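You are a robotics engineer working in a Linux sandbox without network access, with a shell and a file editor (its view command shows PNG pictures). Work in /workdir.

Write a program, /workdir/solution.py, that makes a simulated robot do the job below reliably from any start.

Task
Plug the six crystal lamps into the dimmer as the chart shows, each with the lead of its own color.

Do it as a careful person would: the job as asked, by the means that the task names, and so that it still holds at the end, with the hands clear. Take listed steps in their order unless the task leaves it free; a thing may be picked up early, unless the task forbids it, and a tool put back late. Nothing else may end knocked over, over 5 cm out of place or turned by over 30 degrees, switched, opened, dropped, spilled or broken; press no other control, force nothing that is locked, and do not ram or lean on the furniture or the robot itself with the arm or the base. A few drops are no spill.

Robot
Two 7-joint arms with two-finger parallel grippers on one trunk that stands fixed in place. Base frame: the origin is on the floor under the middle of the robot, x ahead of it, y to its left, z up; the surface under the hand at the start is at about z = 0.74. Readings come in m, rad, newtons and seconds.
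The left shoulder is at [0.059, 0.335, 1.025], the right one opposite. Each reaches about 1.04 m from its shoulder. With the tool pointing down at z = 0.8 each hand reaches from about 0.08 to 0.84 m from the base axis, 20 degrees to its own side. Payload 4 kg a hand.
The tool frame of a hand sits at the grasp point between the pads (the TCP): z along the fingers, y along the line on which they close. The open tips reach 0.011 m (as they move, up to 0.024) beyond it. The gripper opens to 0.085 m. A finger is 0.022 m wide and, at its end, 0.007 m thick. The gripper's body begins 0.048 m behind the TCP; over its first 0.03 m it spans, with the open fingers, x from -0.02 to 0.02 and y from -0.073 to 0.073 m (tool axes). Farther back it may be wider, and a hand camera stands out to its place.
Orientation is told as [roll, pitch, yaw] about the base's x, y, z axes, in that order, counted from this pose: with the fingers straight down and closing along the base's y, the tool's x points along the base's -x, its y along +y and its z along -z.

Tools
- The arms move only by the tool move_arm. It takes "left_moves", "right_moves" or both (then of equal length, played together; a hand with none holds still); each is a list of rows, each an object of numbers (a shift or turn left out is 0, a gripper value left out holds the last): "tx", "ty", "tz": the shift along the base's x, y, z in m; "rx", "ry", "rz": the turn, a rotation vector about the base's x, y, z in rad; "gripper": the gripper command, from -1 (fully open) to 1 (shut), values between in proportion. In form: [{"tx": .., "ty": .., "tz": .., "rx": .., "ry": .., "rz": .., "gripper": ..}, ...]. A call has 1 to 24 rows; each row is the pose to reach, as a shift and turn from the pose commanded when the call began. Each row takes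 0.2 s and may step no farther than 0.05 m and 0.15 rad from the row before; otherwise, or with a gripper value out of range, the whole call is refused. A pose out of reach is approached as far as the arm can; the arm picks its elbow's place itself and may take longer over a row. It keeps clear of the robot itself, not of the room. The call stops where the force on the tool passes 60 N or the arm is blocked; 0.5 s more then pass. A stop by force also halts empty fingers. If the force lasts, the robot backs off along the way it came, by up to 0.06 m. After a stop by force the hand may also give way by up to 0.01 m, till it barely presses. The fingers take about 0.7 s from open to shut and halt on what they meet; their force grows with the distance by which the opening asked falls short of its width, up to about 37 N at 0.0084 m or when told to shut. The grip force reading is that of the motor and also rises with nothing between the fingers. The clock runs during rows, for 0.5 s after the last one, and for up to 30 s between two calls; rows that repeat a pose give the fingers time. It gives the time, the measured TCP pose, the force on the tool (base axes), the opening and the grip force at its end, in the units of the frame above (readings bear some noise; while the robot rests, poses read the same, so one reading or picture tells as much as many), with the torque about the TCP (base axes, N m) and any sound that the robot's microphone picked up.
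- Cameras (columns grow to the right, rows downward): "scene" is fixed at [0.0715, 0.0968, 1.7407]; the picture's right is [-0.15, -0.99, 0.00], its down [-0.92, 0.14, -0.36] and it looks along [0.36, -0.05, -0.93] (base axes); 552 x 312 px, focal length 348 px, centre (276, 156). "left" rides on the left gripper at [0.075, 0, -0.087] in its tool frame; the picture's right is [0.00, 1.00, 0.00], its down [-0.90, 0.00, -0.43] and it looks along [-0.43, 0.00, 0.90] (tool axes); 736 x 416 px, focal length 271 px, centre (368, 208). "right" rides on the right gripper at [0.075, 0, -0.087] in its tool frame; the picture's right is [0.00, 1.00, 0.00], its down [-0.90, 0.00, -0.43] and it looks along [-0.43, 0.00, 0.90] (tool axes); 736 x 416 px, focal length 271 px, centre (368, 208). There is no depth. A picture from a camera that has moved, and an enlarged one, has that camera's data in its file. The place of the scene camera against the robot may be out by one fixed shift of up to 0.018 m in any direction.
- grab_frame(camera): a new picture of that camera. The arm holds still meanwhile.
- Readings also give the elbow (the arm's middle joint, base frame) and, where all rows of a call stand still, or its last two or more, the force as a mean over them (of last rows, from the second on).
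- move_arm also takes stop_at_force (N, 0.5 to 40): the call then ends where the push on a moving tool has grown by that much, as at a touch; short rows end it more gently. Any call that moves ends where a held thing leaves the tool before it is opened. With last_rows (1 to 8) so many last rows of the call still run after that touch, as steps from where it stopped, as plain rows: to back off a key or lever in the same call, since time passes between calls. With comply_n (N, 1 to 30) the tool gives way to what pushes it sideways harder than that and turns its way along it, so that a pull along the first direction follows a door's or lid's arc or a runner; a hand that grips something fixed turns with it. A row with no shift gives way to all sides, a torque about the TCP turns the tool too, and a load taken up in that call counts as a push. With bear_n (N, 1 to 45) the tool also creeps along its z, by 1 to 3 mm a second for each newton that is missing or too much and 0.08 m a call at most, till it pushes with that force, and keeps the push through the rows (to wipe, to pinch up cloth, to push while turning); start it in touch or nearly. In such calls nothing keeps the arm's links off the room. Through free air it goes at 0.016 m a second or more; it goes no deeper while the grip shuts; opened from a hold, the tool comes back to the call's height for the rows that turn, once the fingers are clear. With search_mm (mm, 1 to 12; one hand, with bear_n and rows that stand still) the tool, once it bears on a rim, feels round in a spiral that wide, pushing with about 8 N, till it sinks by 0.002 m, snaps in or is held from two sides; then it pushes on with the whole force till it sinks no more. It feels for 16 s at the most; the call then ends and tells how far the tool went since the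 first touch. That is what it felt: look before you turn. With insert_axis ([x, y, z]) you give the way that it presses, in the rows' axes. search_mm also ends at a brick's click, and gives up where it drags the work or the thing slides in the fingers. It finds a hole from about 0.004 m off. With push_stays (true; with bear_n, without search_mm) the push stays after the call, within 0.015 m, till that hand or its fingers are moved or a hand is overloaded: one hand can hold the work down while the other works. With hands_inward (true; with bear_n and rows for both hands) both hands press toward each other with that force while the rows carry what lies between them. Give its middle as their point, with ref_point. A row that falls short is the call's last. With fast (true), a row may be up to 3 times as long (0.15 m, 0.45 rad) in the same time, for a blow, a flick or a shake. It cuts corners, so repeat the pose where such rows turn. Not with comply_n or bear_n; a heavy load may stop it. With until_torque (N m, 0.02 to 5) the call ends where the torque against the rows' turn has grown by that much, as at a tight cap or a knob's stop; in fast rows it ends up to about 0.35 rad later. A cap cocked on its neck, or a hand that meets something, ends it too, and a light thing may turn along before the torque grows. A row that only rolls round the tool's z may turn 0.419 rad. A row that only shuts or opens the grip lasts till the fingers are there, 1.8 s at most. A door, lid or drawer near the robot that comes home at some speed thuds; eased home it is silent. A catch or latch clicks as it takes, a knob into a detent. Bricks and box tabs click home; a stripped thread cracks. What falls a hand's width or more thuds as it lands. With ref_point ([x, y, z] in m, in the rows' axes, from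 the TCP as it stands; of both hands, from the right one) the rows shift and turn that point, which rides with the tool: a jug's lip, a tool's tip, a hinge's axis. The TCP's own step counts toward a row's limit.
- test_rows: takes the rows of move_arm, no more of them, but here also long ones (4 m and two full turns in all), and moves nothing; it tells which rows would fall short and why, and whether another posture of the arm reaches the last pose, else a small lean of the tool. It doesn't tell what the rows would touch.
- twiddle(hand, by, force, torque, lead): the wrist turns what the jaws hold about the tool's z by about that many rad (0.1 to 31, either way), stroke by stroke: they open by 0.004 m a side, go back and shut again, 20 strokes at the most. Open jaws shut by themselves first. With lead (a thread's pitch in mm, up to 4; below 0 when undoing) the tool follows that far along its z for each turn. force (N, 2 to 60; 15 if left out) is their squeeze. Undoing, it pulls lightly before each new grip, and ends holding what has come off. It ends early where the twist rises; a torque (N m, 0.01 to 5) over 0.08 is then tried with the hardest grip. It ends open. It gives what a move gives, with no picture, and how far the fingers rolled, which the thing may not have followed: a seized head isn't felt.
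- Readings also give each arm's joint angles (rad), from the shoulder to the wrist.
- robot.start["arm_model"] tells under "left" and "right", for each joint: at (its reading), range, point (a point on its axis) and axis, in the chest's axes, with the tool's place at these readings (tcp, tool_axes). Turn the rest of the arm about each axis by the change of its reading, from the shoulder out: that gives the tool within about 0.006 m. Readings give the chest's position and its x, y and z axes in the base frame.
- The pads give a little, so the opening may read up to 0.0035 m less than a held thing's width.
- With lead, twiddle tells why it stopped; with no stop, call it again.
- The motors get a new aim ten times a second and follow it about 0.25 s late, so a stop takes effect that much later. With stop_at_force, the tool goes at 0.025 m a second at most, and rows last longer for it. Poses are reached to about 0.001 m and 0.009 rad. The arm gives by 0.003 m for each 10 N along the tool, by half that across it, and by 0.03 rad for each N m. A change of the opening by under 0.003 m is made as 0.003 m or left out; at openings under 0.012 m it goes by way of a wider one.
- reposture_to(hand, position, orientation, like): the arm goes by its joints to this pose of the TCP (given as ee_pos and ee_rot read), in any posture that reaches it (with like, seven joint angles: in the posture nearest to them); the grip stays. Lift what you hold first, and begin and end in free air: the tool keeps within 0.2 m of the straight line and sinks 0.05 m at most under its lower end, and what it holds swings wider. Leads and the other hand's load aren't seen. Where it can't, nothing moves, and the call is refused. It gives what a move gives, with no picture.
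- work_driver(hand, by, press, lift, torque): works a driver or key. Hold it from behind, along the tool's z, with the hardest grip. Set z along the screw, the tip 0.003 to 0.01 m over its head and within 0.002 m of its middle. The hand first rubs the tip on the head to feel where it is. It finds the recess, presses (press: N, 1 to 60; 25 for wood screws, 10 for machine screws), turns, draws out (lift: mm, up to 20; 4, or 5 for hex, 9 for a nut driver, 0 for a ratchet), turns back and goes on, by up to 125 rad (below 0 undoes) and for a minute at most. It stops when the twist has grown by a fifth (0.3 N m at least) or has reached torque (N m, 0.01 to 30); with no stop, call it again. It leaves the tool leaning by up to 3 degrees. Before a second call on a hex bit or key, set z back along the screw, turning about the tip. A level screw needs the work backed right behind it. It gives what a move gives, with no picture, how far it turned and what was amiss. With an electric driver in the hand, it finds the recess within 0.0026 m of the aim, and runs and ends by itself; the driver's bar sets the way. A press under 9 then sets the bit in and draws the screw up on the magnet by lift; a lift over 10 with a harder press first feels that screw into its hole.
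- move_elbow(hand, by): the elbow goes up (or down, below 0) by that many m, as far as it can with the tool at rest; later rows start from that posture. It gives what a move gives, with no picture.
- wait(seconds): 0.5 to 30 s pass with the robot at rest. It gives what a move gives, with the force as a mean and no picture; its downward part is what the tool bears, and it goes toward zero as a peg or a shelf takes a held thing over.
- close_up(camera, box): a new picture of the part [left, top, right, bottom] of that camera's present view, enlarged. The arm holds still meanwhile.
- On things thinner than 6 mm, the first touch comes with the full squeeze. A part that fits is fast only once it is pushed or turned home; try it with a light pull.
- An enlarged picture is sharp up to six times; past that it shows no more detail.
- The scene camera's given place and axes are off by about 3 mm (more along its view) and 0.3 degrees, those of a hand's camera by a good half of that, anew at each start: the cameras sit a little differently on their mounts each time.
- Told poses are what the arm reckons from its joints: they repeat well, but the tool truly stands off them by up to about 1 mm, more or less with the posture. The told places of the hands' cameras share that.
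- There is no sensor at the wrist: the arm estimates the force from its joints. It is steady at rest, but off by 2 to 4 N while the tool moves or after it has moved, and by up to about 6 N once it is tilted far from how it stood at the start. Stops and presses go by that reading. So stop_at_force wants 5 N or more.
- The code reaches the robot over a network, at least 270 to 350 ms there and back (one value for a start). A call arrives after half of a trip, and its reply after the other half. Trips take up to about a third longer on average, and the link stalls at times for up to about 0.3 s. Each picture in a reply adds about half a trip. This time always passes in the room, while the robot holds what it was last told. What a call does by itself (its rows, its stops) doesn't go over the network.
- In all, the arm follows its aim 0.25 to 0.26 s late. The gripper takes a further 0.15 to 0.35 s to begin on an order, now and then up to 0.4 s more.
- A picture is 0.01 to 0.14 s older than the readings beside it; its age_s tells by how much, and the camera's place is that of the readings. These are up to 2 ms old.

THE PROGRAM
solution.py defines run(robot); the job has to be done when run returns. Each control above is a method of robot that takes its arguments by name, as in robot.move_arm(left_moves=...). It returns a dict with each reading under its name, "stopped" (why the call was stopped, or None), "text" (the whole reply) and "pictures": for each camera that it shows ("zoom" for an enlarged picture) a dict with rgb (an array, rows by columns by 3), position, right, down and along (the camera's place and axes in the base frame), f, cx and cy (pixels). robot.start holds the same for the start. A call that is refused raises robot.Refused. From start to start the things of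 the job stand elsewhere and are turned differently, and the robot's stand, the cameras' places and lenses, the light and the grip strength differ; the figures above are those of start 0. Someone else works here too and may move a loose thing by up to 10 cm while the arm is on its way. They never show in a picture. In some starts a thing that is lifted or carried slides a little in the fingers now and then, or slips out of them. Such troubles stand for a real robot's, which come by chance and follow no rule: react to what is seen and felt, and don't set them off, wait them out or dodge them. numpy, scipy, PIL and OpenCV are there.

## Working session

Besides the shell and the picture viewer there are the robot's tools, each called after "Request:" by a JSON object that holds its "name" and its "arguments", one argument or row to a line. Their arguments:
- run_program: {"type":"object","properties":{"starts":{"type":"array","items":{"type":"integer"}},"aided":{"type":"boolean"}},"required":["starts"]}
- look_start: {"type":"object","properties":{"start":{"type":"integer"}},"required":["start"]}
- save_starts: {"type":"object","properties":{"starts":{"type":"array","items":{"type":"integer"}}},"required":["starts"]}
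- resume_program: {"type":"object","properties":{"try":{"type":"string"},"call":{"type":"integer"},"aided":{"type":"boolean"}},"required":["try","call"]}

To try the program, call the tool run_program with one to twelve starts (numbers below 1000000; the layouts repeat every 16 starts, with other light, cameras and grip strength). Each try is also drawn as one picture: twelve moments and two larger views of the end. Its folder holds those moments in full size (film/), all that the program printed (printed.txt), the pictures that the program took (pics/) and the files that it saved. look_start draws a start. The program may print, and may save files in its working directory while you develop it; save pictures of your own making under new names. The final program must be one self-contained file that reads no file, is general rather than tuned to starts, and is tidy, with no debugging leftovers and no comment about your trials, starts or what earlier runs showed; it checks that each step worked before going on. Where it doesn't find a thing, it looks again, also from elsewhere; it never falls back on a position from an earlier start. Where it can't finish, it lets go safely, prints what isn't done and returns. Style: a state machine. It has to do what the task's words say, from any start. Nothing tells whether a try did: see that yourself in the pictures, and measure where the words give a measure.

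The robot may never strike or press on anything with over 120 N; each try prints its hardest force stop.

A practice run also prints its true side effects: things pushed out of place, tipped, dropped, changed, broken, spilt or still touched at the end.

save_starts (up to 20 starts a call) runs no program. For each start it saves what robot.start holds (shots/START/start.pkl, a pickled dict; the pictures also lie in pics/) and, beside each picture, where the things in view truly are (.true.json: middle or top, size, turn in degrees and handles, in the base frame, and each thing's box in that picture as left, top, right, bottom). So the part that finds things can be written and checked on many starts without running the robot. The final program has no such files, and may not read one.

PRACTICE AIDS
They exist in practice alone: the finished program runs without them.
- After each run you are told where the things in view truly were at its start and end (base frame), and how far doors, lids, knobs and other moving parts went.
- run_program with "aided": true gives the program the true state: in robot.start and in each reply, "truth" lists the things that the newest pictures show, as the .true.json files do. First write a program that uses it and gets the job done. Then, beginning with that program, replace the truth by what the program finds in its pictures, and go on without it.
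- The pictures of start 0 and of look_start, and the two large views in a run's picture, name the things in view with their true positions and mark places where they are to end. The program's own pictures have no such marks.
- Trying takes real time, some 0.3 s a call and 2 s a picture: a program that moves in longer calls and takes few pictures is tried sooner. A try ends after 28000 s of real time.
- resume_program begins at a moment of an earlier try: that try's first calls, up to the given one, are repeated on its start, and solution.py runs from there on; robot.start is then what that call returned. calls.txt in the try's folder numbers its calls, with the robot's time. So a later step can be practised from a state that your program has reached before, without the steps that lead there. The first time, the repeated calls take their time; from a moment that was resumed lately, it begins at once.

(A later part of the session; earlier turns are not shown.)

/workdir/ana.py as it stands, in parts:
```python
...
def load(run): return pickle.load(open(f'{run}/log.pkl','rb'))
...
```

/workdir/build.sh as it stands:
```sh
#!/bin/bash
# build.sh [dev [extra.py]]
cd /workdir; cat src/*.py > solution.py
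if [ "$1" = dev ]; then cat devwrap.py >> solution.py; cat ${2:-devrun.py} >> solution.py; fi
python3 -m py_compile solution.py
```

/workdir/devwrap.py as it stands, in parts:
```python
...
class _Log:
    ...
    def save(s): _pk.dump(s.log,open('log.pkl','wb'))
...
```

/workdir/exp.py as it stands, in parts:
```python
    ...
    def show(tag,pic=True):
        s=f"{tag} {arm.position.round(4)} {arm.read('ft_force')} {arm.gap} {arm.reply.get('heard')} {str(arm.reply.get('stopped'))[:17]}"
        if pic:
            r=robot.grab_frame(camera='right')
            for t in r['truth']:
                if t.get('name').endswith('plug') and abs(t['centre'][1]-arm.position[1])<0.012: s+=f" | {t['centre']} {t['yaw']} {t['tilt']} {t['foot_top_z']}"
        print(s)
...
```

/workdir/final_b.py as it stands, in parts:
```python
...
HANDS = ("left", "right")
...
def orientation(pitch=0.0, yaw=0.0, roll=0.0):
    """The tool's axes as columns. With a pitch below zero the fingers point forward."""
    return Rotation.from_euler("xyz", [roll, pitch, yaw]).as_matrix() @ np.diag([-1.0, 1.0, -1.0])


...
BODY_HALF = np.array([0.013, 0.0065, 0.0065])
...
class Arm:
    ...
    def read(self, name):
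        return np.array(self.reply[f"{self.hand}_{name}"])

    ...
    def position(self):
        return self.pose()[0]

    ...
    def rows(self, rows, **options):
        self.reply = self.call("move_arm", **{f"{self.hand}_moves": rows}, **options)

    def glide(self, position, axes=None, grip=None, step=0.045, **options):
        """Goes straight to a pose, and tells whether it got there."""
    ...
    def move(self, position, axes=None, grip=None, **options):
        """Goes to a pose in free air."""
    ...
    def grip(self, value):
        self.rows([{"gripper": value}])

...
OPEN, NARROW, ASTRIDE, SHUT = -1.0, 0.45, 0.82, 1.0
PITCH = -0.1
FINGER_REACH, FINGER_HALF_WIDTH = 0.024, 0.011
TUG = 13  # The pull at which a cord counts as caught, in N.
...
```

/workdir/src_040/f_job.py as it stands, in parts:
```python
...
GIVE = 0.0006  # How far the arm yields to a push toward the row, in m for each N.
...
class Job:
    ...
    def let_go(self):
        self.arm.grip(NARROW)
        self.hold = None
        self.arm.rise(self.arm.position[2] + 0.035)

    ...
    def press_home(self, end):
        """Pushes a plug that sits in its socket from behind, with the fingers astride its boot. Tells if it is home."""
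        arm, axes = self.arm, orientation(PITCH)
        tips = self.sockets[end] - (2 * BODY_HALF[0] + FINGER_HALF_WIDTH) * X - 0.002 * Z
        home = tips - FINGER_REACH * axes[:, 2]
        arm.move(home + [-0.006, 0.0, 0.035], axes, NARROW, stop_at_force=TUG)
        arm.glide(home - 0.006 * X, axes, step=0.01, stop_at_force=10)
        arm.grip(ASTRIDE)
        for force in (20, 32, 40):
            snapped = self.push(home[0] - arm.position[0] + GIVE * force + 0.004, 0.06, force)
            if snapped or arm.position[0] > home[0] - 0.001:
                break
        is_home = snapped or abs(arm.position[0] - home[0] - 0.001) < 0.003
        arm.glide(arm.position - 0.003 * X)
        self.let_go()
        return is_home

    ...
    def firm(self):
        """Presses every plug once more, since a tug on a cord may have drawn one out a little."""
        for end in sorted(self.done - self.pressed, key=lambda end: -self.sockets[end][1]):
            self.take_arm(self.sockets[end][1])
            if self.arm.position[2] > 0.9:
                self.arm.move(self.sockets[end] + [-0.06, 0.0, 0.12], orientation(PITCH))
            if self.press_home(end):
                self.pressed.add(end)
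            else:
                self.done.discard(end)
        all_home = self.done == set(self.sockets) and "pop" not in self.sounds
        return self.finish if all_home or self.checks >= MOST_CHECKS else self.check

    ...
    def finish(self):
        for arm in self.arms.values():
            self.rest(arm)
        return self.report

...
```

```bash
cd /workdir && python3 - <<'E'
p='src/f_job.py'; s=open(p).read()
old='''        for force in (20, 32, 40):
            snapped = self.push(home[0] - arm.position[0] + GIVE * force + 0.004, 0.06, force)
            if snapped or arm.position[0] > home[0] - 0.001:
                break
        is_home = snapped or abs(arm.position[0] - home[0] - 0.001) < 0.003
'''
new='''        for force in (32, 40):
            if arm.position[0] < home[0] + 0.001:
                self.push(home[0] - arm.position[0] + GIVE * force + 0.004, 0.06, force)
        is_home = abs(arm.position[0] - home[0] - 0.002) < 0.003
'''
assert old in s
s=s.replace(old,new)
old2='"""Presses every plug once more, since a tug on a cord may have drawn one out a little."""'
new2='"""Presses every plug once more, since one may stick short of home or have been drawn out a little."""'
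assert old2 in s
open(p,'w').write(s.replace(old2,new2))
open('exp.py','w').write(open('exp_head.py').read()+'''    try:
        arm.glide(arm.position - 0.003 * X); job.let_go(); show('before')
        job.arms['left'].rows([{}])
        push=job.push
        def p(d,s,f):
            r=push(d,s,f); a=job.arm; sk=min(job.sockets.values(),key=lambda s:abs(s[1]-a.position[1]))
            print(round(sk[1],3),f,round((a.position[0]-(sk[0]-0.037-0.024*orientation(-0.1)[0,2]))*1000,1),bool(a.reply['stopped']),a.read('ft_force'),r); return r
        job.push=p
        nxt=job.firm(); print(nxt.__name__,len(job.done),job.sounds); job.finish()
        for h in HANDS:
            for t in robot.grab_frame(camera=h)['truth']:
                if t['name'].endswith('plug'): print(t['name'],t['centre'],t['yaw'],t['tilt'])
    except Exception: print(_tb.format_exc())
    finally: robot.save()
''')
E
./build.sh dev exp.py
```

```text
(no output)
```

Request:
{"name": "resume_program", "arguments": {
  "try": "041_start1027",
  "call": 396,
  "aided": true
}}

```text
start 1027: the program ran to its end; ended at 1118 s after 103 calls; force stops 0; side effects: none; picture: runs/046_start1027/film.png
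truly, at the start (base frame, m): yellow lead middle [0.292, 0.396, 0.743]; yellow plug middle [0.41, 0.4, 0.746], turned -105.0 degrees; yellow plug middle [0.393, 0.334, 0.746], turned -105.0 degrees; purple lead middle [0.262, 0.262, 0.743]; purple plug middle [0.378, 0.284, 0.746], turned -96.0 degrees; purple plug middle [0.371, 0.216, 0.746], turned -96.0 degrees; pink lead middle [0.333, 0.175, 0.743]; pink plug middle [0.451, 0.179, 0.746], turned -105.0 degrees; pink plug middle [0.433, 0.113, 0.746], turned -105.0 degrees; green lead middle [0.288, -0.042, 0.743]; green plug middle [0.4, -0.078, 0.746], turned -91.0 degrees; green plug middle [0.401, -0.01, 0.746], turned -91.0 degrees; white lead middle [0.301, -0.119, 0.743]; white plug middle [0.401, -0.168, 0.746], turned -103.0 degrees; white plug middle [0.422, -0.112, 0.746], turned -91.0 degrees; blue lead middle [0.313, -0.225, 0.743]
truly, at the end (base frame, m): yellow lead middle [0.398, 0.164, 0.757]; yellow plug middle [0.484, 0.305, 0.77], turned -90.0 degrees; yellow plug middle [0.484, 0.024, 0.77], turned -90.0 degrees; purple lead middle [0.4, 0.263, 0.754]; purple plug middle [0.483, 0.405, 0.77], turned -90.0 degrees; purple plug middle [0.484, 0.123, 0.77], turned -90.0 degrees; pink lead middle [0.384, -0.014, 0.753]; pink plug middle [0.484, 0.09, 0.77], turned -90.0 degrees; pink plug middle [0.484, -0.125, 0.77], turned -90.0 degrees; green lead middle [0.384, 0.097, 0.751]; green plug middle [0.483, -0.009, 0.769], turned -90.0 degrees; green plug middle [0.484, 0.205, 0.77], turned -90.0 degrees; white lead middle [0.4, -0.184, 0.754]; white plug middle [0.484, -0.325, 0.77], turned -90.0 degrees; white plug middle [0.484, -0.042, 0.77], turned -90.0 degrees; blue lead middle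 [0.4, -0.086, 0.754]
before [ 0.4549 -0.0081  0.8268] [-1.4 -0.2 -0.8] 0.0236 None None | [0.482, -0.009, 0.769] -91.0 93 [0.761, 0.777]
0.406 32 1.7 True [-2.9 -0.4  1.2] False
0.305 32 1.7 True [-3.4  0.4  2.6] False
0.206 32 1.8 True [-4.7  1.6  2.9] False
0.123 32 1.7 True [-2.1  2.1  2.2] False
0.09 32 1.3 False [-8.2  2.4  2. ] False
0.057 32 1.3 False [-11.6   2.1   3.2] False
0.024 32 1.4 False [-9.5  2.2 -0.3] False
-0.009 32 1.2 True [-1.8 -1.7 -0.2] False
-0.042 32 1.9 True [-5.6 -2.3  2. ] False
-0.125 32 1.3 True [-4.6  0.7  1.3] False
-0.225 32 1.1 True [-6.9 -1.   1.9] False
-0.325 32 0.8 True [-6.3 -0.6  1. ] False
-0.325 40 2.2 True [-7.  -1.5  2.4] False
finish 12 []
yellow plug [0.484, 0.305, 0.77] -90.0 91
yellow plug [0.484, 0.024, 0.77] -90.0 91
purple plug [0.483, 0.405, 0.77] -90.0 91
purple plug [0.484, 0.123, 0.77] -90.0 91
pink plug [0.484, 0.09, 0.77] -90.0 91
pink plug [0.484, -0.125, 0.77] -90.0 90
green plug [0.483, -0.009, 0.769] -90.0 93
green plug [0.484, 0.205, 0.77] -90.0 91
white plug [0.484, -0.325, 0.77] -90.0 90
white plug [0.484, -0.042, 0.77] -90.0 90
yellow plug [0.484, 0.305, 0.77] -90.0 91
yellow plug [0.484, 0.024, 0.77] -90.0 91
purple plug [0.483, 0.405, 0.77] -90.0 91
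purple plug [0.484, 0.123, 0.77] -90.0 91
pink plug [0.484, 0.09, 0.77] -90.0 91
pink plug [0.484, -0.125, 0.77] -90.0 90
green plug [0.483, -0.009, 0.769] -90.0 93
green plug [0.484, 0.205, 0.77] -90.0 91
white plug [0.484, -0.325, 0.77] -90.0 90
white plug [0.484, -0.042, 0.77] -90.0 90
```

```bash
cd /workdir && cat > mkpress.py <<'E'
import sys
open('exp.py','w').write(open('exp_head.py').read()+'''    try:
        arm.glide(arm.position - 0.003 * X); job.let_go()
        axes=orientation(PITCH); end=('green','port')
        tips = job.sockets[end] - (2 * BODY_HALF[0] + FINGER_HALF_WIDTH) * X - 0.002 * Z
        home = tips - FINGER_REACH * axes[:, 2]
        arm.move(home + [-0.006, 0.0, 0.035], axes, NARROW, stop_at_force=TUG)
        arm.glide(home - 0.006 * X, axes, step=0.01, stop_at_force=10)
        arm.grip(ASTRIDE); show(str(end))
        for force,slope in %s:
            job.push(home[0] - arm.position[0] + GIVE * force + 0.004, slope, force); show(f'{force} {(arm.position[0]-home[0])*1000:.1f}')
        arm.glide(arm.position - 0.003 * X); job.let_go(); show('after')
    except Exception: print(_tb.format_exc())
    finally: robot.save()
'''%sys.argv[1])
E
python3 mkpress.py "((32,0.12),(40,0.06))"; ./build.sh dev exp.py
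```

```text
(no output)
```

Request:
{"name": "resume_program", "arguments": {
  "try": "041_start1027",
  "call": 396,
  "aided": true
}}

```text
start 1027: the program ran to its end; ended at 905 s after 16 calls; force stops 0; side effects: none; picture: runs/047_start1027/film.png
truly, at the start (base frame, m): yellow lead middle [0.292, 0.396, 0.743]; yellow plug middle [0.41, 0.4, 0.746], turned -105.0 degrees; yellow plug middle [0.393, 0.334, 0.746], turned -105.0 degrees; purple lead middle [0.262, 0.262, 0.743]; purple plug middle [0.378, 0.284, 0.746], turned -96.0 degrees; purple plug middle [0.371, 0.216, 0.746], turned -96.0 degrees; pink lead middle [0.333, 0.175, 0.743]; pink plug middle [0.451, 0.179, 0.746], turned -105.0 degrees; pink plug middle [0.433, 0.113, 0.746], turned -105.0 degrees; green lead middle [0.288, -0.042, 0.743]; green plug middle [0.4, -0.078, 0.746], turned -91.0 degrees; green plug middle [0.401, -0.01, 0.746], turned -91.0 degrees; white lead middle [0.301, -0.119, 0.743]; white plug middle [0.401, -0.168, 0.746], turned -103.0 degrees; white plug middle [0.422, -0.112, 0.746], turned -91.0 degrees; blue lead middle [0.313, -0.225, 0.743]
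truly, at the end (base frame, m): yellow lead middle [0.398, 0.164, 0.758]; yellow plug middle [0.484, 0.305, 0.77], turned -90.0 degrees; yellow plug middle [0.484, 0.024, 0.77], turned -90.0 degrees; purple lead middle [0.399, 0.262, 0.754]; purple plug middle [0.483, 0.405, 0.77], turned -90.0 degrees; purple plug middle [0.484, 0.123, 0.77], turned -90.0 degrees; pink lead middle [0.384, -0.014, 0.753]; pink plug middle [0.484, 0.09, 0.77], turned -90.0 degrees; pink plug middle [0.484, -0.125, 0.77], turned -90.0 degrees; green lead middle [0.384, 0.096, 0.752]; green plug middle [0.484, -0.01, 0.77], turned -89.0 degrees; green plug middle [0.484, 0.205, 0.77], turned -90.0 degrees; white lead middle [0.399, -0.184, 0.754]; white plug middle [0.484, -0.325, 0.77], turned -91.0 degrees; white plug middle [0.484, -0.043, 0.77], turned -89.0 degrees; blue lead middle [0.4, -0.086, 0.755]
('green', 'port') [ 0.4509 -0.0101  0.7916] [-1.2 -0.1 -0.1] 0.0072 None None | [0.482, -0.009, 0.769] -91.0 93 [0.761, 0.777]
32 1.8 [ 0.4594 -0.0096  0.7928] [-4.2  1.  -0.2] 0.0072 None stopped in row 15 | [0.484, -0.009, 0.77] -90.0 91 [0.763, 0.777]
40 2.4 [ 0.46   -0.0094  0.7933] [-10.6  -1.   -0.5] 0.0072 None None | [0.484, -0.009, 0.77] -90.0 90 [0.763, 0.777]
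after [ 0.4615 -0.0097  0.8301] [-3.1  0.  -1.5] 0.0232 None None | [0.484, -0.01, 0.77] -89.0 90 [0.763, 0.777]
```

```bash
cd /workdir && python3 mkpress.py "((32,0.06),(40,0.06))"; ./build.sh dev exp.py
```

```text
(no output)
```

Request:
{"name": "resume_program", "arguments": {
  "try": "041_start1027",
  "call": 396,
  "aided": true
}}

```text
start 1027: the program ran to its end; ended at 905 s after 16 calls; force stops 0; side effects: none; picture: runs/048_start1027/film.png
truly, at the start (base frame, m): yellow lead middle [0.292, 0.396, 0.743]; yellow plug middle [0.41, 0.4, 0.746], turned -105.0 degrees; yellow plug middle [0.393, 0.334, 0.746], turned -105.0 degrees; purple lead middle [0.262, 0.262, 0.743]; purple plug middle [0.378, 0.284, 0.746], turned -96.0 degrees; purple plug middle [0.371, 0.216, 0.746], turned -96.0 degrees; pink lead middle [0.333, 0.175, 0.743]; pink plug middle [0.451, 0.179, 0.746], turned -105.0 degrees; pink plug middle [0.433, 0.113, 0.746], turned -105.0 degrees; green lead middle [0.288, -0.042, 0.743]; green plug middle [0.4, -0.078, 0.746], turned -91.0 degrees; green plug middle [0.401, -0.01, 0.746], turned -91.0 degrees; white lead middle [0.301, -0.119, 0.743]; white plug middle [0.401, -0.168, 0.746], turned -103.0 degrees; white plug middle [0.422, -0.112, 0.746], turned -91.0 degrees; blue lead middle [0.313, -0.225, 0.743]
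truly, at the end (base frame, m): yellow lead middle [0.398, 0.164, 0.757]; yellow plug middle [0.484, 0.305, 0.77], turned -90.0 degrees; yellow plug middle [0.484, 0.024, 0.77], turned -90.0 degrees; purple lead middle [0.399, 0.262, 0.754]; purple plug middle [0.483, 0.405, 0.77], turned -90.0 degrees; purple plug middle [0.484, 0.123, 0.77], turned -90.0 degrees; pink lead middle [0.384, -0.014, 0.753]; pink plug middle [0.484, 0.09, 0.77], turned -90.0 degrees; pink plug middle [0.484, -0.125, 0.77], turned -90.0 degrees; green lead middle [0.384, 0.097, 0.751]; green plug middle [0.484, -0.009, 0.77], turned -90.0 degrees; green plug middle [0.484, 0.205, 0.77], turned -90.0 degrees; white lead middle [0.399, -0.184, 0.754]; white plug middle [0.484, -0.325, 0.77], turned -91.0 degrees; white plug middle [0.484, -0.043, 0.77], turned -89.0 degrees; blue lead middle [0.4, -0.086, 0.755]
('green', 'port') [ 0.4513 -0.0089  0.7922] [-1.2 -0.2 -0.3] 0.0072 None None | [0.482, -0.009, 0.769] -91.0 93 [0.761, 0.777]
32 1.4 [ 0.459  -0.0086  0.7924] [-3.   1.1  0.2] 0.0072 None stopped in row 15 | [0.483, -0.009, 0.769] -91.0 93 [0.761, 0.777]
40 2.2 [ 0.4598 -0.0085  0.7936] [-10.2  -1.4   1.5] 0.0076 None None | [0.484, -0.009, 0.77] -90.0 91 [0.763, 0.777]
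after [ 0.461  -0.0085  0.8294] [-3.   0.7 -2.7] 0.0232 None None | [0.484, -0.009, 0.77] -90.0 91 [0.763, 0.777]
```

```bash
cd /workdir && python3 - <<'E'
p='src/f_job.py'; s=open(p).read()
old='''        for force in (32, 40):
            if arm.position[0] < home[0] + 0.001:
                self.push(home[0] - arm.position[0] + GIVE * force + 0.004, 0.06, force)
'''
new='''        for slope, force in ((0.12, 32), (0.06, 40)):
            if arm.position[0] < home[0] + 0.005:
                self.push(home[0] - arm.position[0] + GIVE * force + 0.002, slope, force)
'''
assert old in s
open(p,'w').write(s.replace(old,new))
open('exp.py','w').write(open('exp_head.py').read()+'''    try:
        arm.glide(arm.position - 0.003 * X); job.let_go(); show('before')
        job.arms['left'].rows([{}])
        push=job.push
        def p(d,s,f):
            r=push(d,s,f); a=job.arm; sk=min(job.sockets.values(),key=lambda s:abs(s[1]-a.position[1]))
            print(round(sk[1],3),f,round((a.position[0]-(sk[0]-0.037-0.024*orientation(-0.1)[0,2]))*1000,1),round(a.position[2],4),bool(a.reply['stopped']),a.read('ft_force'),robot.log[-2][2].get(a.hand+'_ft_force')); return r
        job.push=p
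        nxt=job.firm(); print(nxt.__name__,len(job.done),job.sounds); job.finish()
        for t in robot.grab_frame(camera='left')['truth']:
            if t['name'].endswith('plug'): print(t['name'],t['centre'],t['yaw'],t['tilt'])
    except Exception: print(_tb.format_exc())
    finally: robot.save()
''')
E
./build.sh dev exp.py
```

```text
(no output)
```

Request:
{"name": "resume_program", "arguments": {
  "try": "041_start1027",
  "call": 396,
  "aided": true
}}

```text
start 1027: the program ran to its end; ended at 1165 s after 122 calls; force stops 0; side effects: none; picture: runs/049_start1027/film.png
truly, at the start (base frame, m): yellow lead middle [0.292, 0.396, 0.743]; yellow plug middle [0.41, 0.4, 0.746], turned -105.0 degrees; yellow plug middle [0.393, 0.334, 0.746], turned -105.0 degrees; purple lead middle [0.262, 0.262, 0.743]; purple plug middle [0.378, 0.284, 0.746], turned -96.0 degrees; purple plug middle [0.371, 0.216, 0.746], turned -96.0 degrees; pink lead middle [0.333, 0.175, 0.743]; pink plug middle [0.451, 0.179, 0.746], turned -105.0 degrees; pink plug middle [0.433, 0.113, 0.746], turned -105.0 degrees; green lead middle [0.288, -0.042, 0.743]; green plug middle [0.4, -0.078, 0.746], turned -91.0 degrees; green plug middle [0.401, -0.01, 0.746], turned -91.0 degrees; white lead middle [0.301, -0.119, 0.743]; white plug middle [0.401, -0.168, 0.746], turned -103.0 degrees; white plug middle [0.422, -0.112, 0.746], turned -91.0 degrees; blue lead middle [0.313, -0.225, 0.743]
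truly, at the end (base frame, m): yellow lead middle [0.399, 0.164, 0.758]; yellow plug middle [0.484, 0.305, 0.77], turned -90.0 degrees; yellow plug middle [0.484, 0.024, 0.77], turned -90.0 degrees; purple lead middle [0.4, 0.263, 0.755]; purple plug middle [0.484, 0.405, 0.77], turned -90.0 degrees; purple plug middle [0.484, 0.123, 0.77], turned -90.0 degrees; pink lead middle [0.384, -0.014, 0.753]; pink plug middle [0.484, 0.09, 0.77], turned -90.0 degrees; pink plug middle [0.484, -0.125, 0.77], turned -90.0 degrees; green lead middle [0.384, 0.097, 0.752]; green plug middle [0.484, -0.009, 0.77], turned -90.0 degrees; green plug middle [0.484, 0.205, 0.77], turned -90.0 degrees; white lead middle [0.4, -0.184, 0.754]; white plug middle [0.484, -0.325, 0.77], turned -90.0 degrees; white plug middle [0.484, -0.042, 0.77], turned -90.0 degrees; blue lead middle [0.4, -0.086, 0.755]
before [ 0.4549 -0.0081  0.8268] [-1.4 -0.2 -0.8] 0.0236 None None | [0.482, -0.009, 0.769] -91.0 93 [0.761, 0.777]
0.406 32 2.0 0.7929 True [-2.8  0.4  2.2] [-0.1, 0.4, 1.9]
0.406 40 3.2 0.7931 True [-3.9  1.   3.2] [-2.8, 0.4, 2.2]
0.305 32 1.9 0.7934 True [-5.5  2.1  3.8] [-0.5, 1.2, 1.6]
0.305 40 1.8 0.7936 False [-4.2  2.1  0.4] [-41.4, 6.9, 13.2]
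0.206 32 1.6 0.7923 True [-1.9  1.6  2.5] [0.6, 2.2, 0.8]
0.206 40 2.3 0.7922 False [-10.3   1.7   2.5] [-34.2, 8.0, 11.9]
0.123 32 0.9 0.7932 False [-4.6  1.6 -2.6] [-31.1, 4.6, 4.9]
0.123 40 1.5 0.7936 False [-15.6   0.6  -1.4] [-30.7, 6.8, 6.3]
0.09 32 1.0 0.7942 False [-5.5  0.5 -0.6] [-28.9, 5.4, 7.0]
0.09 40 1.7 0.7943 False [-18.9   0.7   1.6] [-29.0, 5.1, 7.4]
0.057 32 1.1 0.7935 False [-7.6 -1.  -0.5] [-27.5, 4.1, 6.1]
0.057 40 1.8 0.7935 False [-19.8   0.6   1. ] [-28.0, 3.4, 6.4]
0.024 32 1.0 0.7925 False [-7.   1.7 -2.4] [-28.2, 6.9, 4.2]
0.024 40 1.6 0.7926 False [-20.1   3.5  -0.1] [-28.3, 5.3, 4.7]
-0.009 32 1.7 0.7938 True [-3.9  0.5  1.3] [-1.1, 0.7, 0.8]
-0.009 40 2.3 0.7941 False [-7.2  0.   0. ] [-38.8, -7.4, 10.1]
-0.042 32 1.9 0.7932 True [-4.1 -2.8  1.8] [-1.9, -2.2, 1.5]
-0.042 40 2.1 0.7935 False [-5.4 -1.3  1.6] [-39.5, -9.5, 10.7]
-0.125 32 1.7 0.7928 True [-5.2 -1.4  4. ] [-3.4, -0.6, 0.6]
-0.125 40 3.0 0.7938 True [-5.  -1.7  4.5] [-5.2, -1.4, 4.0]
-0.225 32 1.2 0.7932 True [-5.4 -2.4  0.6] [-1.4, -1.8, 1.3]
-0.225 40 2.5 0.7931 True [-5.6 -1.2  2.5] [-5.4, -2.4, 0.6]
-0.325 32 1.0 0.792 True [-4.6 -0.6  2. ] [-1.5, -1.0, 3.2]
-0.325 40 2.4 0.7918 True [-3.2 -0.9  0.2] [-4.6, -0.6, 2.0]
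finish 12 []
yellow plug [0.484, 0.305, 0.77] -90.0 90
yellow plug [0.484, 0.024, 0.77] -90.0 90
purple plug [0.484, 0.405, 0.77] -90.0 90
purple plug [0.484, 0.123, 0.77] -90.0 90
pink plug [0.484, 0.09, 0.77] -90.0 90
pink plug [0.484, -0.125, 0.77] -90.0 90
green plug [0.484, -0.009, 0.77] -90.0 90
green plug [0.484, 0.205, 0.77] -90.0 91
white plug [0.484, -0.325, 0.77] -90.0 90
white plug [0.484, -0.042, 0.77] -90.0 90
```

```bash
cd /workdir && python3 - <<'E'
import pickle
L=pickle.load(open('/workdir/runs/049_start1027/log.pkl','rb'))
for i,(n,kw,q,tag) in enumerate(L):
    h='left' if 'left_moves' in kw else 'right'
    r=kw.get(h+'_moves')
    if n!='move_arm' or not 40<i<75: continue
    print(i,h[0],len(r) if r else '',{k:round(v,4) for k,v in r[-1].items() if abs(v)>1e-3} if r else '',kw.get('stop_at_force'),q[h+'_ee_pos'],q[h+'_ee_rot'],q[h+'_ft_force'],q[h+'_finger_gap'],q.get('heard'),str(q.get('stopped'))[:18], '|', q['text'].split('\n')[-1][:150] if not q['text'].split('\n')[-1].startswith(('chest','stopped')) else '')
E
```

```text
41 l 1 {'tx': -0.003} None [0.4578, 0.1218, 0.793] [0.002, -0.08, -0.009] [-11.0, 0.5, -3.0] 0.0076 None None | 
42 l 1 {'gripper': 0.45} None [0.4577, 0.122, 0.7929] [0.002, -0.077, -0.009] [-0.5, 0.3, -0.5] 0.0232 None None | 
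43 l 1 {'tz': 0.035} 8 [0.4641, 0.1224, 0.8318] [0.0, -0.099, -0.009] [-1.0, -0.5, 0.2] 0.0232 None None | 
44 l 1 {'tx': -0.0135, 'ty': -0.0336, 'tz': -0.0054, 'rz': 0.0056, 'gripper': 0.45} 13 [0.4513, 0.0887, 0.8255] [0.002, -0.1, 0.002] [-1.1, 1.3, 2.3] 0.0232 None None | 
45 l 4 {'tz': -0.0341, 'rx': -0.0019, 'ry': 0.0012, 'rz': -0.0056} 10 [0.4507, 0.0885, 0.7916] [0.002, -0.1, 0.002] [0.1, 2.2, 2.2] 0.0232 None None | 
46 l 1 {'gripper': 0.82} None [0.4506, 0.0883, 0.792] [0.002, -0.1, -0.007] [0.1, 2.3, 2.1] 0.0068 None None | 
47 l 14 {'tx': 0.028, 'tz': 0.0034} 32 [0.4584, 0.0882, 0.7935] [0.007, -0.051, -0.01] [-28.9, 5.4, 7.0] 0.0068 None None | 
48 l 1 {'tx': -0.0173} None [0.4574, 0.0885, 0.7937] [0.003, -0.089, -0.009] [-5.5, 0.5, -0.6] 0.0068 None None | 
49 l 13 {'tx': 0.026, 'tz': 0.0016} 40 [0.459, 0.0886, 0.7943] [0.005, -0.022, -0.009] [-29.0, 5.1, 7.4] 0.0068 None None | 
50 l 1 {'tx': -0.0174} None [0.4581, 0.0885, 0.7938] [0.005, -0.068, -0.011] [-18.9, 0.7, 1.6] 0.0068 None None | 
51 l 1 {'tx': -0.003} None [0.4579, 0.0886, 0.7938] [0.0, -0.071, -0.005] [-13.9, 0.7, 0.7] 0.0068 None None | 
52 l 1 {'gripper': 0.45} None [0.4579, 0.0887, 0.7938] [0.0, -0.068, -0.006] [-0.1, 0.7, 0.7] 0.0236 None None | 
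53 l 1 {'tz': 0.035} 8 [0.4662, 0.0883, 0.832] [0.002, -0.094, -0.005] [-1.8, 0.7, 1.1] 0.0236 None None | 
54 l 1 {'tx': -0.0157, 'ty': -0.0326, 'tz': -0.0056, 'rx': -0.002, 'ry': -0.0048, 'rz': 0.0014, 'gripper': 0.45} 13 [0.4505, 0.0554, 0.8259] [-0.002, -0.099, -0.003] [-1.5, 1.7, 1.4] 0.0236 None None | 
55 l 4 {'tz': -0.0345, 'rx': 0.0021} 10 [0.4509, 0.0563, 0.7913] [-0.002, -0.099, -0.002] [0.4, 1.1, 2.1] 0.0236 None None | 
56 l 1 {'gripper': 0.82} None [0.4508, 0.056, 0.7916] [-0.004, -0.099, -0.002] [0.4, 1.0, 2.2] 0.0076 None None | 
57 l 14 {'tx': 0.028, 'tz': 0.0034} 32 [0.4584, 0.0561, 0.7932] [0.003, -0.047, -0.009] [-27.5, 4.1, 6.1] 0.0076 None None | 
58 l 1 {'tx': -0.0165} None [0.4575, 0.0561, 0.793] [0.0, -0.084, -0.005] [-7.6, -1.0, -0.5] 0.0076 None None | 
59 l 13 {'tx': 0.026, 'tz': 0.0016} 40 [0.4592, 0.056, 0.7936] [0.003, -0.019, -0.007] [-28.0, 3.4, 6.4] 0.0076 None None | 
60 l 1 {'tx': -0.0168} None [0.4582, 0.0561, 0.793] [0.003, -0.064, -0.009] [-19.8, 0.6, 1.0] 0.0076 None None | 
61 l 1 {'tx': -0.003} None [0.4579, 0.0561, 0.7929] [0.002, -0.072, -0.009] [-15.6, 0.8, -0.1] 0.0076 None None | 
62 l 1 {'gripper': 0.45} None [0.4578, 0.0562, 0.7929] [0.004, -0.066, -0.009] [-0.8, 1.0, 1.1] 0.0236 None None | 
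63 l 1 {'tz': 0.035} 8 [0.4683, 0.0565, 0.8321] [-0.005, -0.098, 0.0] [-2.0, 1.8, 0.3] 0.0236 None None | 
64 l 1 {'tx': -0.0178, 'ty': -0.0338, 'tz': -0.0057, 'rx': 0.005, 'rz': -0.0029, 'gripper': 0.45} 13 [0.4505, 0.0222, 0.8265] [0.005, -0.098, -0.009] [-0.2, 1.3, -0.8] 0.0236 None None | 
65 l 4 {'tz': -0.0351, 'rx': -0.0048, 'rz': 0.0051} 10 [0.451, 0.0234, 0.791] [0.0, -0.103, -0.002] [-0.5, 1.7, 2.3] 0.0236 None None | 
66 l 1 {'gripper': 0.82} None [0.4507, 0.0231, 0.7912] [0.0, -0.103, -0.002] [-0.8, 2.0, 2.1] 0.0076 None None | 
67 l 14 {'tx': 0.028, 'tz': 0.0034} 32 [0.4581, 0.0225, 0.7916] [0.005, -0.051, -0.007] [-28.2, 6.9, 4.2] 0.0076 None None | 
68 l 1 {'tx': -0.0169} None [0.4574, 0.0229, 0.792] [0.002, -0.089, -0.004] [-7.0, 1.7, -2.4] 0.0076 None None | 
69 l 13 {'tx': 0.026, 'tz': 0.0016} 40 [0.459, 0.023, 0.7926] [0.007, -0.023, -0.007] [-28.3, 5.3, 4.7] 0.0076 None None | 
70 l 1 {'tx': -0.017} None [0.458, 0.0227, 0.7921] [0.005, -0.07, -0.007] [-20.1, 3.5, -0.1] 0.0076 None None | 
71 l 1 {'tx': -0.003} None [0.4577, 0.0227, 0.792] [0.003, -0.077, -0.007] [-15.4, 2.6, -1.8] 0.0076 None None | 
72 l 1 {'gripper': 0.45} None [0.4576, 0.0228, 0.792] [0.004, -0.075, -0.005] [-1.2, 2.4, 0.5] 0.0236 None None | 
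73 l 1 {'tz': 0.035} 8 [0.4677, 0.0234, 0.8311] [-0.002, -0.105, 0.0] [-1.2, 0.6, 0.3] 0.0236 None None | 
74 l 3 {'tz': 0.1284} 8 [0.4677, 0.0234, 0.9597] [-0.002, -0.105, 0.0] [-0.7, 1.3, -0.4] 0.0236 None None | 
```

```bash
cd /workdir && python3 - <<'E'
p='src/f_job.py'; s=open(p).read()
old='''        arm.glide(arm.position - 0.003 * X)
        self.let_go()
        return is_home
'''
new='''        arm.glide(arm.position + (GIVE * arm.read("ft_force")[0] - 0.002) * X)
        self.let_go()
        return is_home
'''
assert old in s
open(p,'w').write(s.replace(old,new))
E
./build.sh dev exp.py; cat src/a_base.py src/b_rings.py src/c_survey.py
```

```text
"""Plug six crystal lamps into a dimmer as the chart shows, each with the lead of its own colour."""
import functools
import itertools
from collections import Counter, namedtuple

import cv2
import numpy as np
from scipy.ndimage import map_coordinates
from scipy.optimize import least_squares, linear_sum_assignment
from scipy.spatial.transform import Rotation

HANDS = ("left", "right")
SIDE = {"left": 1.0, "right": -1.0}
X, Y, Z = np.eye(3)
# An arm's errors are the shift and the turn of its camera on the mount, and an offset for each of its joints.
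NO_ERRORS = np.zeros(13)

TABLE_Z = 0.74
SOCKET_Z = TABLE_Z + 0.030
RING_RADIUS = 0.010

COLOURS = ("purple", "yellow", "green", "pink", "blue", "white")
PALETTE = np.array([[0.47, 0.35, 0.75], [1.0, 0.85, 0.2], [0.3, 0.65, 0.44],
                    [1.0, 0.59, 0.76], [0.24, 0.38, 0.8], [1.0, 1.0, 1.0]])


def orientation(pitch=0.0, yaw=0.0, roll=0.0):
    """The tool's axes as columns. With a pitch below zero the fingers point forward."""
    return Rotation.from_euler("xyz", [roll, pitch, yaw]).as_matrix() @ np.diag([-1.0, 1.0, -1.0])


def heading(yaw):
    return np.array([np.cos(yaw), np.sin(yaw), 0.0])


def wrap(angle):
    return (angle + np.pi) % (2 * np.pi) - np.pi


def true_pose(position, axes, twists, errors):
    """A pose that an arm reckons, corrected by the errors of its joint readings."""
    spin, drift = (errors[6:] @ twists).reshape(2, 3)
    return position + np.cross(spin, position) + drift, Rotation.from_rotvec(spin).as_matrix() @ axes


class View:
    """A picture with its camera's pose, corrected by the errors of that arm."""

    def __init__(self, picture, errors=NO_ERRORS):
        self.rgb = picture["rgb"]
        told = np.column_stack([picture["right"], picture["down"], picture["along"]])
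        position, axes = true_pose(np.asarray(picture["position"]), told, picture["twists"], errors)
        self.origin = position + axes @ errors[:3]
        self.axes = axes @ Rotation.from_rotvec(errors[3:6]).as_matrix()
        self.f = picture["f"]
        self.centre = np.array([picture["cx"], picture["cy"]]) - 0.5

    def project(self, points):
        local = (np.asarray(points) - self.origin) @ self.axes
        return self.centre + self.f * local[..., :2] / np.maximum(local[..., 2:], 1e-3)

    def rays(self):
        """The unit direction of every pixel."""
        rows, columns = np.indices(self.rgb.shape[:2])
        local = np.dstack([columns - self.centre[0], rows - self.centre[1], np.full(rows.shape, self.f)])
        rays = local @ self.axes.T
        return rays / np.linalg.norm(rays, axis=2, keepdims=True)

    def rectify(self, corner, across, down, size):
        """The picture laid on a plane, and where it is valid. One pixel steps by across or down."""
        columns, rows = np.meshgrid(np.arange(size[0]), np.arange(size[1]))
        uv = self.project(corner + columns[..., None] * across + rows[..., None] * down).astype(np.float32)
        valid = ((uv >= 0) & (uv <= np.array(self.rgb.shape[1::-1]) - 1)).all(axis=-1)
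        image = cv2.remap(self.rgb, uv[..., 0], uv[..., 1], cv2.INTER_LINEAR)
        return image.astype(np.float32), valid

    def shows(self, points):
        uv = self.project(points)
        return ((uv >= 0) & (uv <= np.array(self.rgb.shape[1::-1]) - 1)).all(axis=-1)

    def clear_of_fingers(self, points):
        """Which points lie in that part of the picture which the fingers never cover."""
        return self.shows(points) & (self.project(points)[..., 1] - self.centre[1] < 0.07 * self.f)


def ring_peaks(view, face_x, reach):
    """Matches of a socket's light ring on the plane x = face_x, within reach of its height: (match, point)."""
    step, half = 0.0008, 16
    radius = np.hypot(*np.mgrid[-half:half + 1, -half:half + 1]) * step
    template = cv2.GaussianBlur(((radius > 0.0038) & (radius < RING_RADIUS)).astype(np.float32), (0, 0), 1.0)
    margin = half + int(reach / step)
    corner = np.array([face_x, -0.6, SOCKET_Z - margin * step])
    image, valid = view.rectify(corner, Y * step, Z * step, (1500, 2 * margin + 1))
    match = cv2.matchTemplate(image[..., 2].copy(), template, cv2.TM_CCOEFF_NORMED)
    whole = cv2.erode(valid.astype(np.uint8), np.ones(template.shape, np.uint8))[half:-half, half:-half]
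    match[whole == 0] = 0
    rows, columns = np.nonzero((match > 0.7) & (match == cv2.dilate(match, np.ones((21, 21), np.uint8))))
    return [(match[r, c], corner + ((c + half) * Y + (r + half) * Z) * step) for r, c in zip(rows, columns)]


def face_distance(view):
    """How far ahead the row of sockets stands, or None."""
    distances = np.arange(0.40, 0.72, 0.003)
    scores = [sum(match - 0.65 for match, _ in ring_peaks(view, x, 0.001)) for x in distances]
    return distances[np.argmax(scores)] if max(scores) > 0.5 else None


def ring_pixel(view, point):
    """Where the middle of the ring near that point lies in the picture, from its outer edge; None if it is covered."""
    blue = view.rgb[..., 2].astype(np.float32)
    angles = np.linspace(0, 2 * np.pi, 48, endpoint=False)
    radii = np.arange(0.0065, 0.0135, 0.0001)
    spokes = np.outer(np.cos(angles), Y) + np.outer(np.sin(angles), Z)
    basis = np.column_stack([np.ones_like(angles), spokes[:, 1:]])
    for _ in range(3):
        uv = view.project(point + radii[None, :, None] * spokes[:, None])
        profile = map_coordinates(blue, [uv[..., 1], uv[..., 0]], order=1, mode="nearest")
        fall = -np.gradient(cv2.GaussianBlur(profile, (15, 1), 3), axis=1)
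        weight = np.clip(fall - 0.5 * fall.max(axis=1, keepdims=True), 1e-9, None)
        edge = weight @ radii / weight.sum(axis=1)
        circle = np.linalg.lstsq(basis, edge, rcond=None)[0]
        point = point + circle[1] * Y + circle[2] * Z
    return view.project(point) if np.std(edge - basis @ circle) < 0.0004 else None


def ring_groups(pictures, face_x, errors, reach):
    """The rings that each camera sees within that reach to its sides, grouped by socket: (y, hand, picture, pixel)."""
    sightings = []
    for hand, picture in pictures:
        view = View(picture, errors[hand])
        for match, point in ring_peaks(view, face_x, 0.015):
            pixel = ring_pixel(view, point) if match > 0.85 and abs(point[1] - view.origin[1]) < reach else None
            if pixel is not None:
                sightings.append((point[1], hand, picture, pixel))
    groups = []
    for sighting in sorted(sightings, key=lambda sighting: -sighting[0]):
        if not groups or groups[-1][-1][0] - sighting[0] > 0.012:
            groups.append([])
        groups[-1].append(sighting)
    return groups


def locate_sockets(pictures, face_x):
    """From pictures of the row, given as (hand, picture): its sockets from left to right, and both arms' errors.

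    These errors misplace far rings most, so the fit begins with the near ones. It gives None where it fails.
    """
    def unpack(values):
        x, slant, z = values[26:29]
        return np.array([[x + slant * y, y, z] for y in values[29:]]), dict(zip(HANDS, values[:26].reshape(2, 13)))

    def misses(values, groups):
        sockets, errors = unpack(values)
        views = {id(picture): View(picture, errors[hand]) for hand, picture in pictures}
        pixels = [views[id(picture)].project(socket) - pixel
                  for socket, group in zip(sockets, groups) for _, _, picture, pixel in group]
        expected = [60 * values[:26], [200 * values[27]], np.full(12, 800 * (values[28] - SOCKET_Z))]
        return np.concatenate([np.ravel(pixels), *expected])

    values = np.concatenate([NO_ERRORS, NO_ERRORS, [face_x, 0, SOCKET_Z]])
    for reach in (0.08, 0.16, 0.4):
        groups = ring_groups(pictures, values[26], unpack(values)[1], reach)
        guess = np.concatenate([values[:29], [np.median([sighting[0] for sighting in group]) for group in groups]])
        fit = least_squares(misses, guess, x_scale=0.001, loss="soft_l1", f_scale=0.4, args=(groups,), max_nfev=25)
        values = fit.x
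    return unpack(values) if len(groups) == 2 * len(COLOURS) and np.median(np.abs(fit.fun)) < 0.4 else None


def split_row(sockets):
    """The dimmer's ports are the closest run of sockets. The others belong to the lamps."""
    count = len(COLOURS)
    first = min(range(len(sockets) - count + 1), key=lambda i: sockets[i, 1] - sockets[i + count - 1, 1])
    return sockets[first:first + count], np.concatenate([sockets[:first], sockets[first + count:]])


def tint(rgb):
    """Colours, given as parts of white, as two log ratios of hue and a lightly weighted brightness."""
    red, green, blue = np.moveaxis(np.log(np.asarray(rgb) + 0.08), -1, 0)
    return np.stack([red - green, blue - green, 0.2 * (red + green + blue)], axis=-1)


def pair_up(cost, margin):
    """The cheapest pairing of rows with columns, or None unless every other is dearer by the margin."""
    rows, columns = linear_sum_assignment(cost)
    for row, column in zip(rows, columns):
        barred = cost.copy()
        barred[row, column] = 1e6
        if barred[linear_sum_assignment(barred)].sum() < cost[rows, columns].sum() + margin:
            return None
    return columns


def name_colours(samples):
    """The names of six sampled colours, each name used once; None if that isn't clear."""
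    cost = np.linalg.norm(tint(samples)[:, None] - tint(PALETTE)[None], axis=-1)
    order = pair_up(cost, 0.2)
    return None if order is None else [COLOURS[i] for i in order]


def deepest_colour(image, white):
    """The colour of the most colourful fifth of an image, as parts of white."""
    pixels = image.reshape(-1, 3) / np.maximum(white, 1)
    return np.median(pixels[np.argsort(np.ptp(pixels, axis=1))[-len(pixels) // 5:]], axis=0)


def lamp_colours(views, lamps):
    """Each lamp's colour, from the label above its socket against the socket's light ring."""
    samples = []
    for socket in lamps:
        seen = []
        for view in views:
            if view.clear_of_fingers(socket + np.array([[0, -0.02, 0.028], [0, 0.02, 0.028], [0, 0, -0.01]])).all():
                label, _ = view.rectify(socket + [0, -0.02, 0.0155], Y * 0.0005, Z * 0.0005, (81, 28))
                ring, _ = view.rectify(socket + [0, -0.002, 0.006], Y * 0.001, Z * 0.001, (5, 3))
                seen.append(deepest_colour(label, np.median(ring, axis=(0, 1))))
        if not seen:
            return None
        samples.append(np.median(seen, axis=0))
    return name_colours(samples)


def glyph(grey):
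    """The light digit in an upright grey image, brought to a standard place, size and slant; None if there is none."""
    low, high = np.percentile(grey, [15, 97])
    level = np.clip((grey - low) / max(high - low, 1.0), 0, 1)
    count, labels, stats, _ = cv2.connectedComponentsWithStats((level > 0.5).astype(np.uint8))
    if count < 2:
        return None
    largest = labels == 1 + np.argmax(stats[1:, cv2.CC_STAT_AREA])
    level = (level * cv2.dilate(largest.astype(np.uint8), np.ones((5, 5), np.uint8))).astype(np.float32)
    moments = cv2.moments(level)
    middle = np.array([moments["m10"], moments["m01"]]) / moments["m00"]
    spread = np.array([[moments["mu20"], moments["mu11"]], [moments["mu11"], moments["mu02"]]]) / moments["m00"]
    scale = np.linalg.cholesky(spread[::-1, ::-1] + 0.1 * np.eye(2))[::-1, ::-1] / 7
    shape = cv2.warpAffine(level, np.column_stack([scale, middle - scale @ [16, 16]]), (33, 33),
                           flags=cv2.INTER_LINEAR | cv2.WARP_INVERSE_MAP)
    shape = cv2.GaussianBlur(shape, (0, 0), 1.2).ravel()
    return (shape - shape.mean()) / np.linalg.norm(shape - shape.mean())


def port_digits(view, ports):
    """The digit that is printed above each port."""
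    step = 0.0004
    return [glyph(view.rectify(port + [0, 0.013, 0.0355], -Y * step, -Z * step, (65, 58))[0].mean(axis=2))
            for port in ports]


def chart_badges(rgb):
    """The chart's column of dark number badges, each as its middle and its half sides (right and down)."""
    bright = cv2.GaussianBlur(rgb.max(axis=2), (0, 0), 0.6)
    for part, gap in itertools.product((0.5, 0.42, 0.58, 0.35, 0.65), (19, 25, 13)):
        dark = (bright < part * np.percentile(bright, 95)).astype(np.uint8)
        solid = cv2.morphologyEx(dark, cv2.MORPH_OPEN, np.ones((4, 4), np.uint8))
        solid = cv2.morphologyEx(solid, cv2.MORPH_CLOSE, np.ones((1, gap), np.uint8))
        solid = cv2.morphologyEx(solid, cv2.MORPH_OPEN, np.ones((3, 11), np.uint8))
        badges = []
        for outline in cv2.findContours(solid, cv2.RETR_LIST, cv2.CHAIN_APPROX_NONE)[0]:
            area = cv2.contourArea(cv2.convexHull(outline))
            if not 300 < area < 6000:
                continue
            corners = cv2.boxPoints(cv2.minAreaRect(outline))
            right, down = sorted(np.diff(corners[:3], axis=0) / 2, key=lambda half: -abs(half[0]))
            wide, high = np.linalg.norm(right), np.linalg.norm(down)
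            if area > 3.2 * wide * high and 1.0 < wide / high < 2.0 and cv2.contourArea(outline) > 0.7 * area:
                badges.append((corners.mean(axis=0), right * np.sign(right[0]), down * np.sign(down[1])))
        for middle, right, down in badges:
            column = [badge for badge in badges if abs(np.linalg.norm(badge[1]) / np.linalg.norm(right) - 1) < 0.25
                      and abs((badge[0] - middle) @ right) < 2 * right @ right]
            if len(column) == len(COLOURS):
                return column
    return []


def read_chart(view, digits):
    """For each colour, the index of the port whose digit the chart shows beside that colour's bar; or None."""
    upright = np.ascontiguousarray(view.rgb[::-1, ::-1])
    badges = chart_badges(upright)
    if not badges or any(digit is None for digit in digits):
        return None

    def cut(badge, across, down):
        middle, right, below = badge
        grid = (middle + across[None, :, None] * right + down[:, None, None] * below).astype(np.float32)
        return cv2.remap(upright, grid[..., 0], grid[..., 1], cv2.INTER_LINEAR).astype(np.float32)

    shown, bars = [], []
    for badge in badges:
        shown.append(glyph(cut(badge, np.linspace(-0.7, 0.7, 52), np.linspace(-0.85, 0.85, 48)).mean(axis=2)))
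        beside = cut(badge, np.linspace(-3.0, -1.4, 12), np.linspace(-0.9, 0.9, 30)).reshape(-1, 3)
        bars.append(deepest_colour(beside, np.percentile(beside, 75, axis=0)))
    if any(digit is None for digit in shown):
        return None
    colours, ports = name_colours(bars), pair_up(1 - np.array(shown) @ np.array(digits).T, 0.08)
    return None if colours is None or ports is None else dict(zip(colours, ports))
```

Request:
{"name": "resume_program", "arguments": {
  "try": "041_start1027",
  "call": 396,
  "aided": true
}}

```text
start 1027: the program ran to its end; ended at 1164 s after 122 calls; force stops 0; side effects: none; picture: runs/050_start1027/film.png
truly, at the start (base frame, m): yellow lead middle [0.292, 0.396, 0.743]; yellow plug middle [0.41, 0.4, 0.746], turned -105.0 degrees; yellow plug middle [0.393, 0.334, 0.746], turned -105.0 degrees; purple lead middle [0.262, 0.262, 0.743]; purple plug middle [0.378, 0.284, 0.746], turned -96.0 degrees; purple plug middle [0.371, 0.216, 0.746], turned -96.0 degrees; pink lead middle [0.333, 0.175, 0.743]; pink plug middle [0.451, 0.179, 0.746], turned -105.0 degrees; pink plug middle [0.433, 0.113, 0.746], turned -105.0 degrees; green lead middle [0.288, -0.042, 0.743]; green plug middle [0.4, -0.078, 0.746], turned -91.0 degrees; green plug middle [0.401, -0.01, 0.746], turned -91.0 degrees; white lead middle [0.301, -0.119, 0.743]; white plug middle [0.401, -0.168, 0.746], turned -103.0 degrees; white plug middle [0.422, -0.112, 0.746], turned -91.0 degrees; blue lead middle [0.313, -0.225, 0.743]
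truly, at the end (base frame, m): yellow lead middle [0.398, 0.164, 0.758]; yellow plug middle [0.484, 0.305, 0.77], turned -90.0 degrees; yellow plug middle [0.484, 0.024, 0.77], turned -90.0 degrees; purple lead middle [0.4, 0.263, 0.755]; purple plug middle [0.484, 0.405, 0.77], turned -90.0 degrees; purple plug middle [0.484, 0.123, 0.77], turned -90.0 degrees; pink lead middle [0.384, -0.014, 0.753]; pink plug middle [0.484, 0.09, 0.77], turned -90.0 degrees; pink plug middle [0.484, -0.125, 0.77], turned -90.0 degrees; green lead middle [0.384, 0.097, 0.752]; green plug middle [0.484, -0.009, 0.77], turned -90.0 degrees; green plug middle [0.484, 0.205, 0.77], turned -90.0 degrees; white lead middle [0.4, -0.184, 0.754]; white plug middle [0.484, -0.325, 0.77], turned -90.0 degrees; white plug middle [0.484, -0.042, 0.77], turned -90.0 degrees; blue lead middle [0.4, -0.086, 0.755]
before [ 0.4549 -0.0081  0.8268] [-1.4 -0.2 -0.8] 0.0236 None None | [0.482, -0.009, 0.769] -91.0 93 [0.761, 0.777]
0.406 32 1.9 0.7929 True [-3.3 -0.5  2.5] [0.2, 0.2, 1.7]
0.406 40 3.3 0.7928 True [-4.4 -1.3  2.3] [-3.3, -0.5, 2.5]
0.305 32 2.0 0.7929 True [-5.   1.3  3.8] [-0.4, 1.4, 1.6]
0.305 40 1.9 0.7933 False [-2.7  2.1  0.1] [-41.3, 5.0, 13.6]
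0.206 32 1.8 0.7927 True [-3.6  1.4  3.1] [0.0, 1.9, 0.9]
0.206 40 2.3 0.7926 False [-8.1  1.6  2.8] [-34.6, 7.7, 12.4]
0.123 32 1.0 0.7934 False [-6.4 -0.4 -0.2] [-29.4, 4.2, 8.3]
0.123 40 1.4 0.7937 False [-16.3   0.3   1.7] [-30.0, 5.9, 7.5]
0.09 32 1.2 0.7927 False [-5.4 -0.8 -1.6] [-29.9, 3.2, 7.4]
0.09 40 1.6 0.7932 False [-16.2  -0.8  -0.1] [-30.0, 4.9, 7.0]
0.057 32 1.1 0.793 False [-7.7  1.6 -1. ] [-29.7, 5.9, 7.1]
0.057 40 1.7 0.7935 False [-19.4   3.1   1.4] [-29.4, 5.9, 7.3]
0.024 32 1.1 0.793 False [-6.3  1.7 -2.6] [-30.2, 5.3, 4.8]
0.024 40 1.4 0.793 False [-16.5   2.3  -0.2] [-28.6, 5.6, 3.6]
-0.009 32 1.9 0.7938 True [-3.4 -0.7 -0.8] [-1.1, -1.3, -0.1]
-0.009 40 2.2 0.7942 False [-8.5 -0.8 -0.3] [-38.6, -8.8, 8.7]
-0.042 32 1.7 0.7933 True [-6.  -1.3  0.1] [-1.8, -1.5, -0.5]
-0.042 40 1.8 0.7932 False [-7.3 -1.5 -0.2] [-41.0, -7.8, 9.4]
-0.125 32 1.5 0.7929 True [-6.2  0.2  0.6] [-1.8, 0.7, -0.6]
-0.125 40 2.8 0.7924 True [-6.7  1.   0.9] [-6.2, 0.2, 0.6]
-0.225 32 1.1 0.7928 True [-4.3 -1.4  1.4] [-1.6, 0.4, -1.1]
-0.225 40 2.3 0.7932 True [-4.5 -2.2  1.9] [-4.3, -1.4, 1.4]
-0.325 32 1.1 0.7919 True [-4.6 -2.1  0.8] [-2.0, -1.2, 1.1]
-0.325 40 2.2 0.7919 True [-4.3 -2.4  2. ] [-4.6, -2.1, 0.8]
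finish 12 []
yellow plug [0.484, 0.305, 0.77] -90.0 90
yellow plug [0.484, 0.024, 0.77] -90.0 89
purple plug [0.484, 0.405, 0.77] -90.0 90
purple plug [0.484, 0.123, 0.77] -90.0 89
pink plug [0.484, 0.09, 0.77] -90.0 90
pink plug [0.484, -0.125, 0.77] -90.0 90
green plug [0.484, -0.009, 0.77] -90.0 90
green plug [0.484, 0.205, 0.77] -90.0 90
white plug [0.484, -0.325, 0.77] -90.0 90
white plug [0.484, -0.042, 0.77] -90.0 90
```

```bash
cd /workdir && ./build.sh && cp solution.py final_c.py && cp -r src src_050 && awk 'length>120' solution.py; grep -n "pickle\|open(\|truth" solution.py; md5sum solution.py
```

```text
e9049304a6d1b0b55abb426083ead08a  solution.py
```

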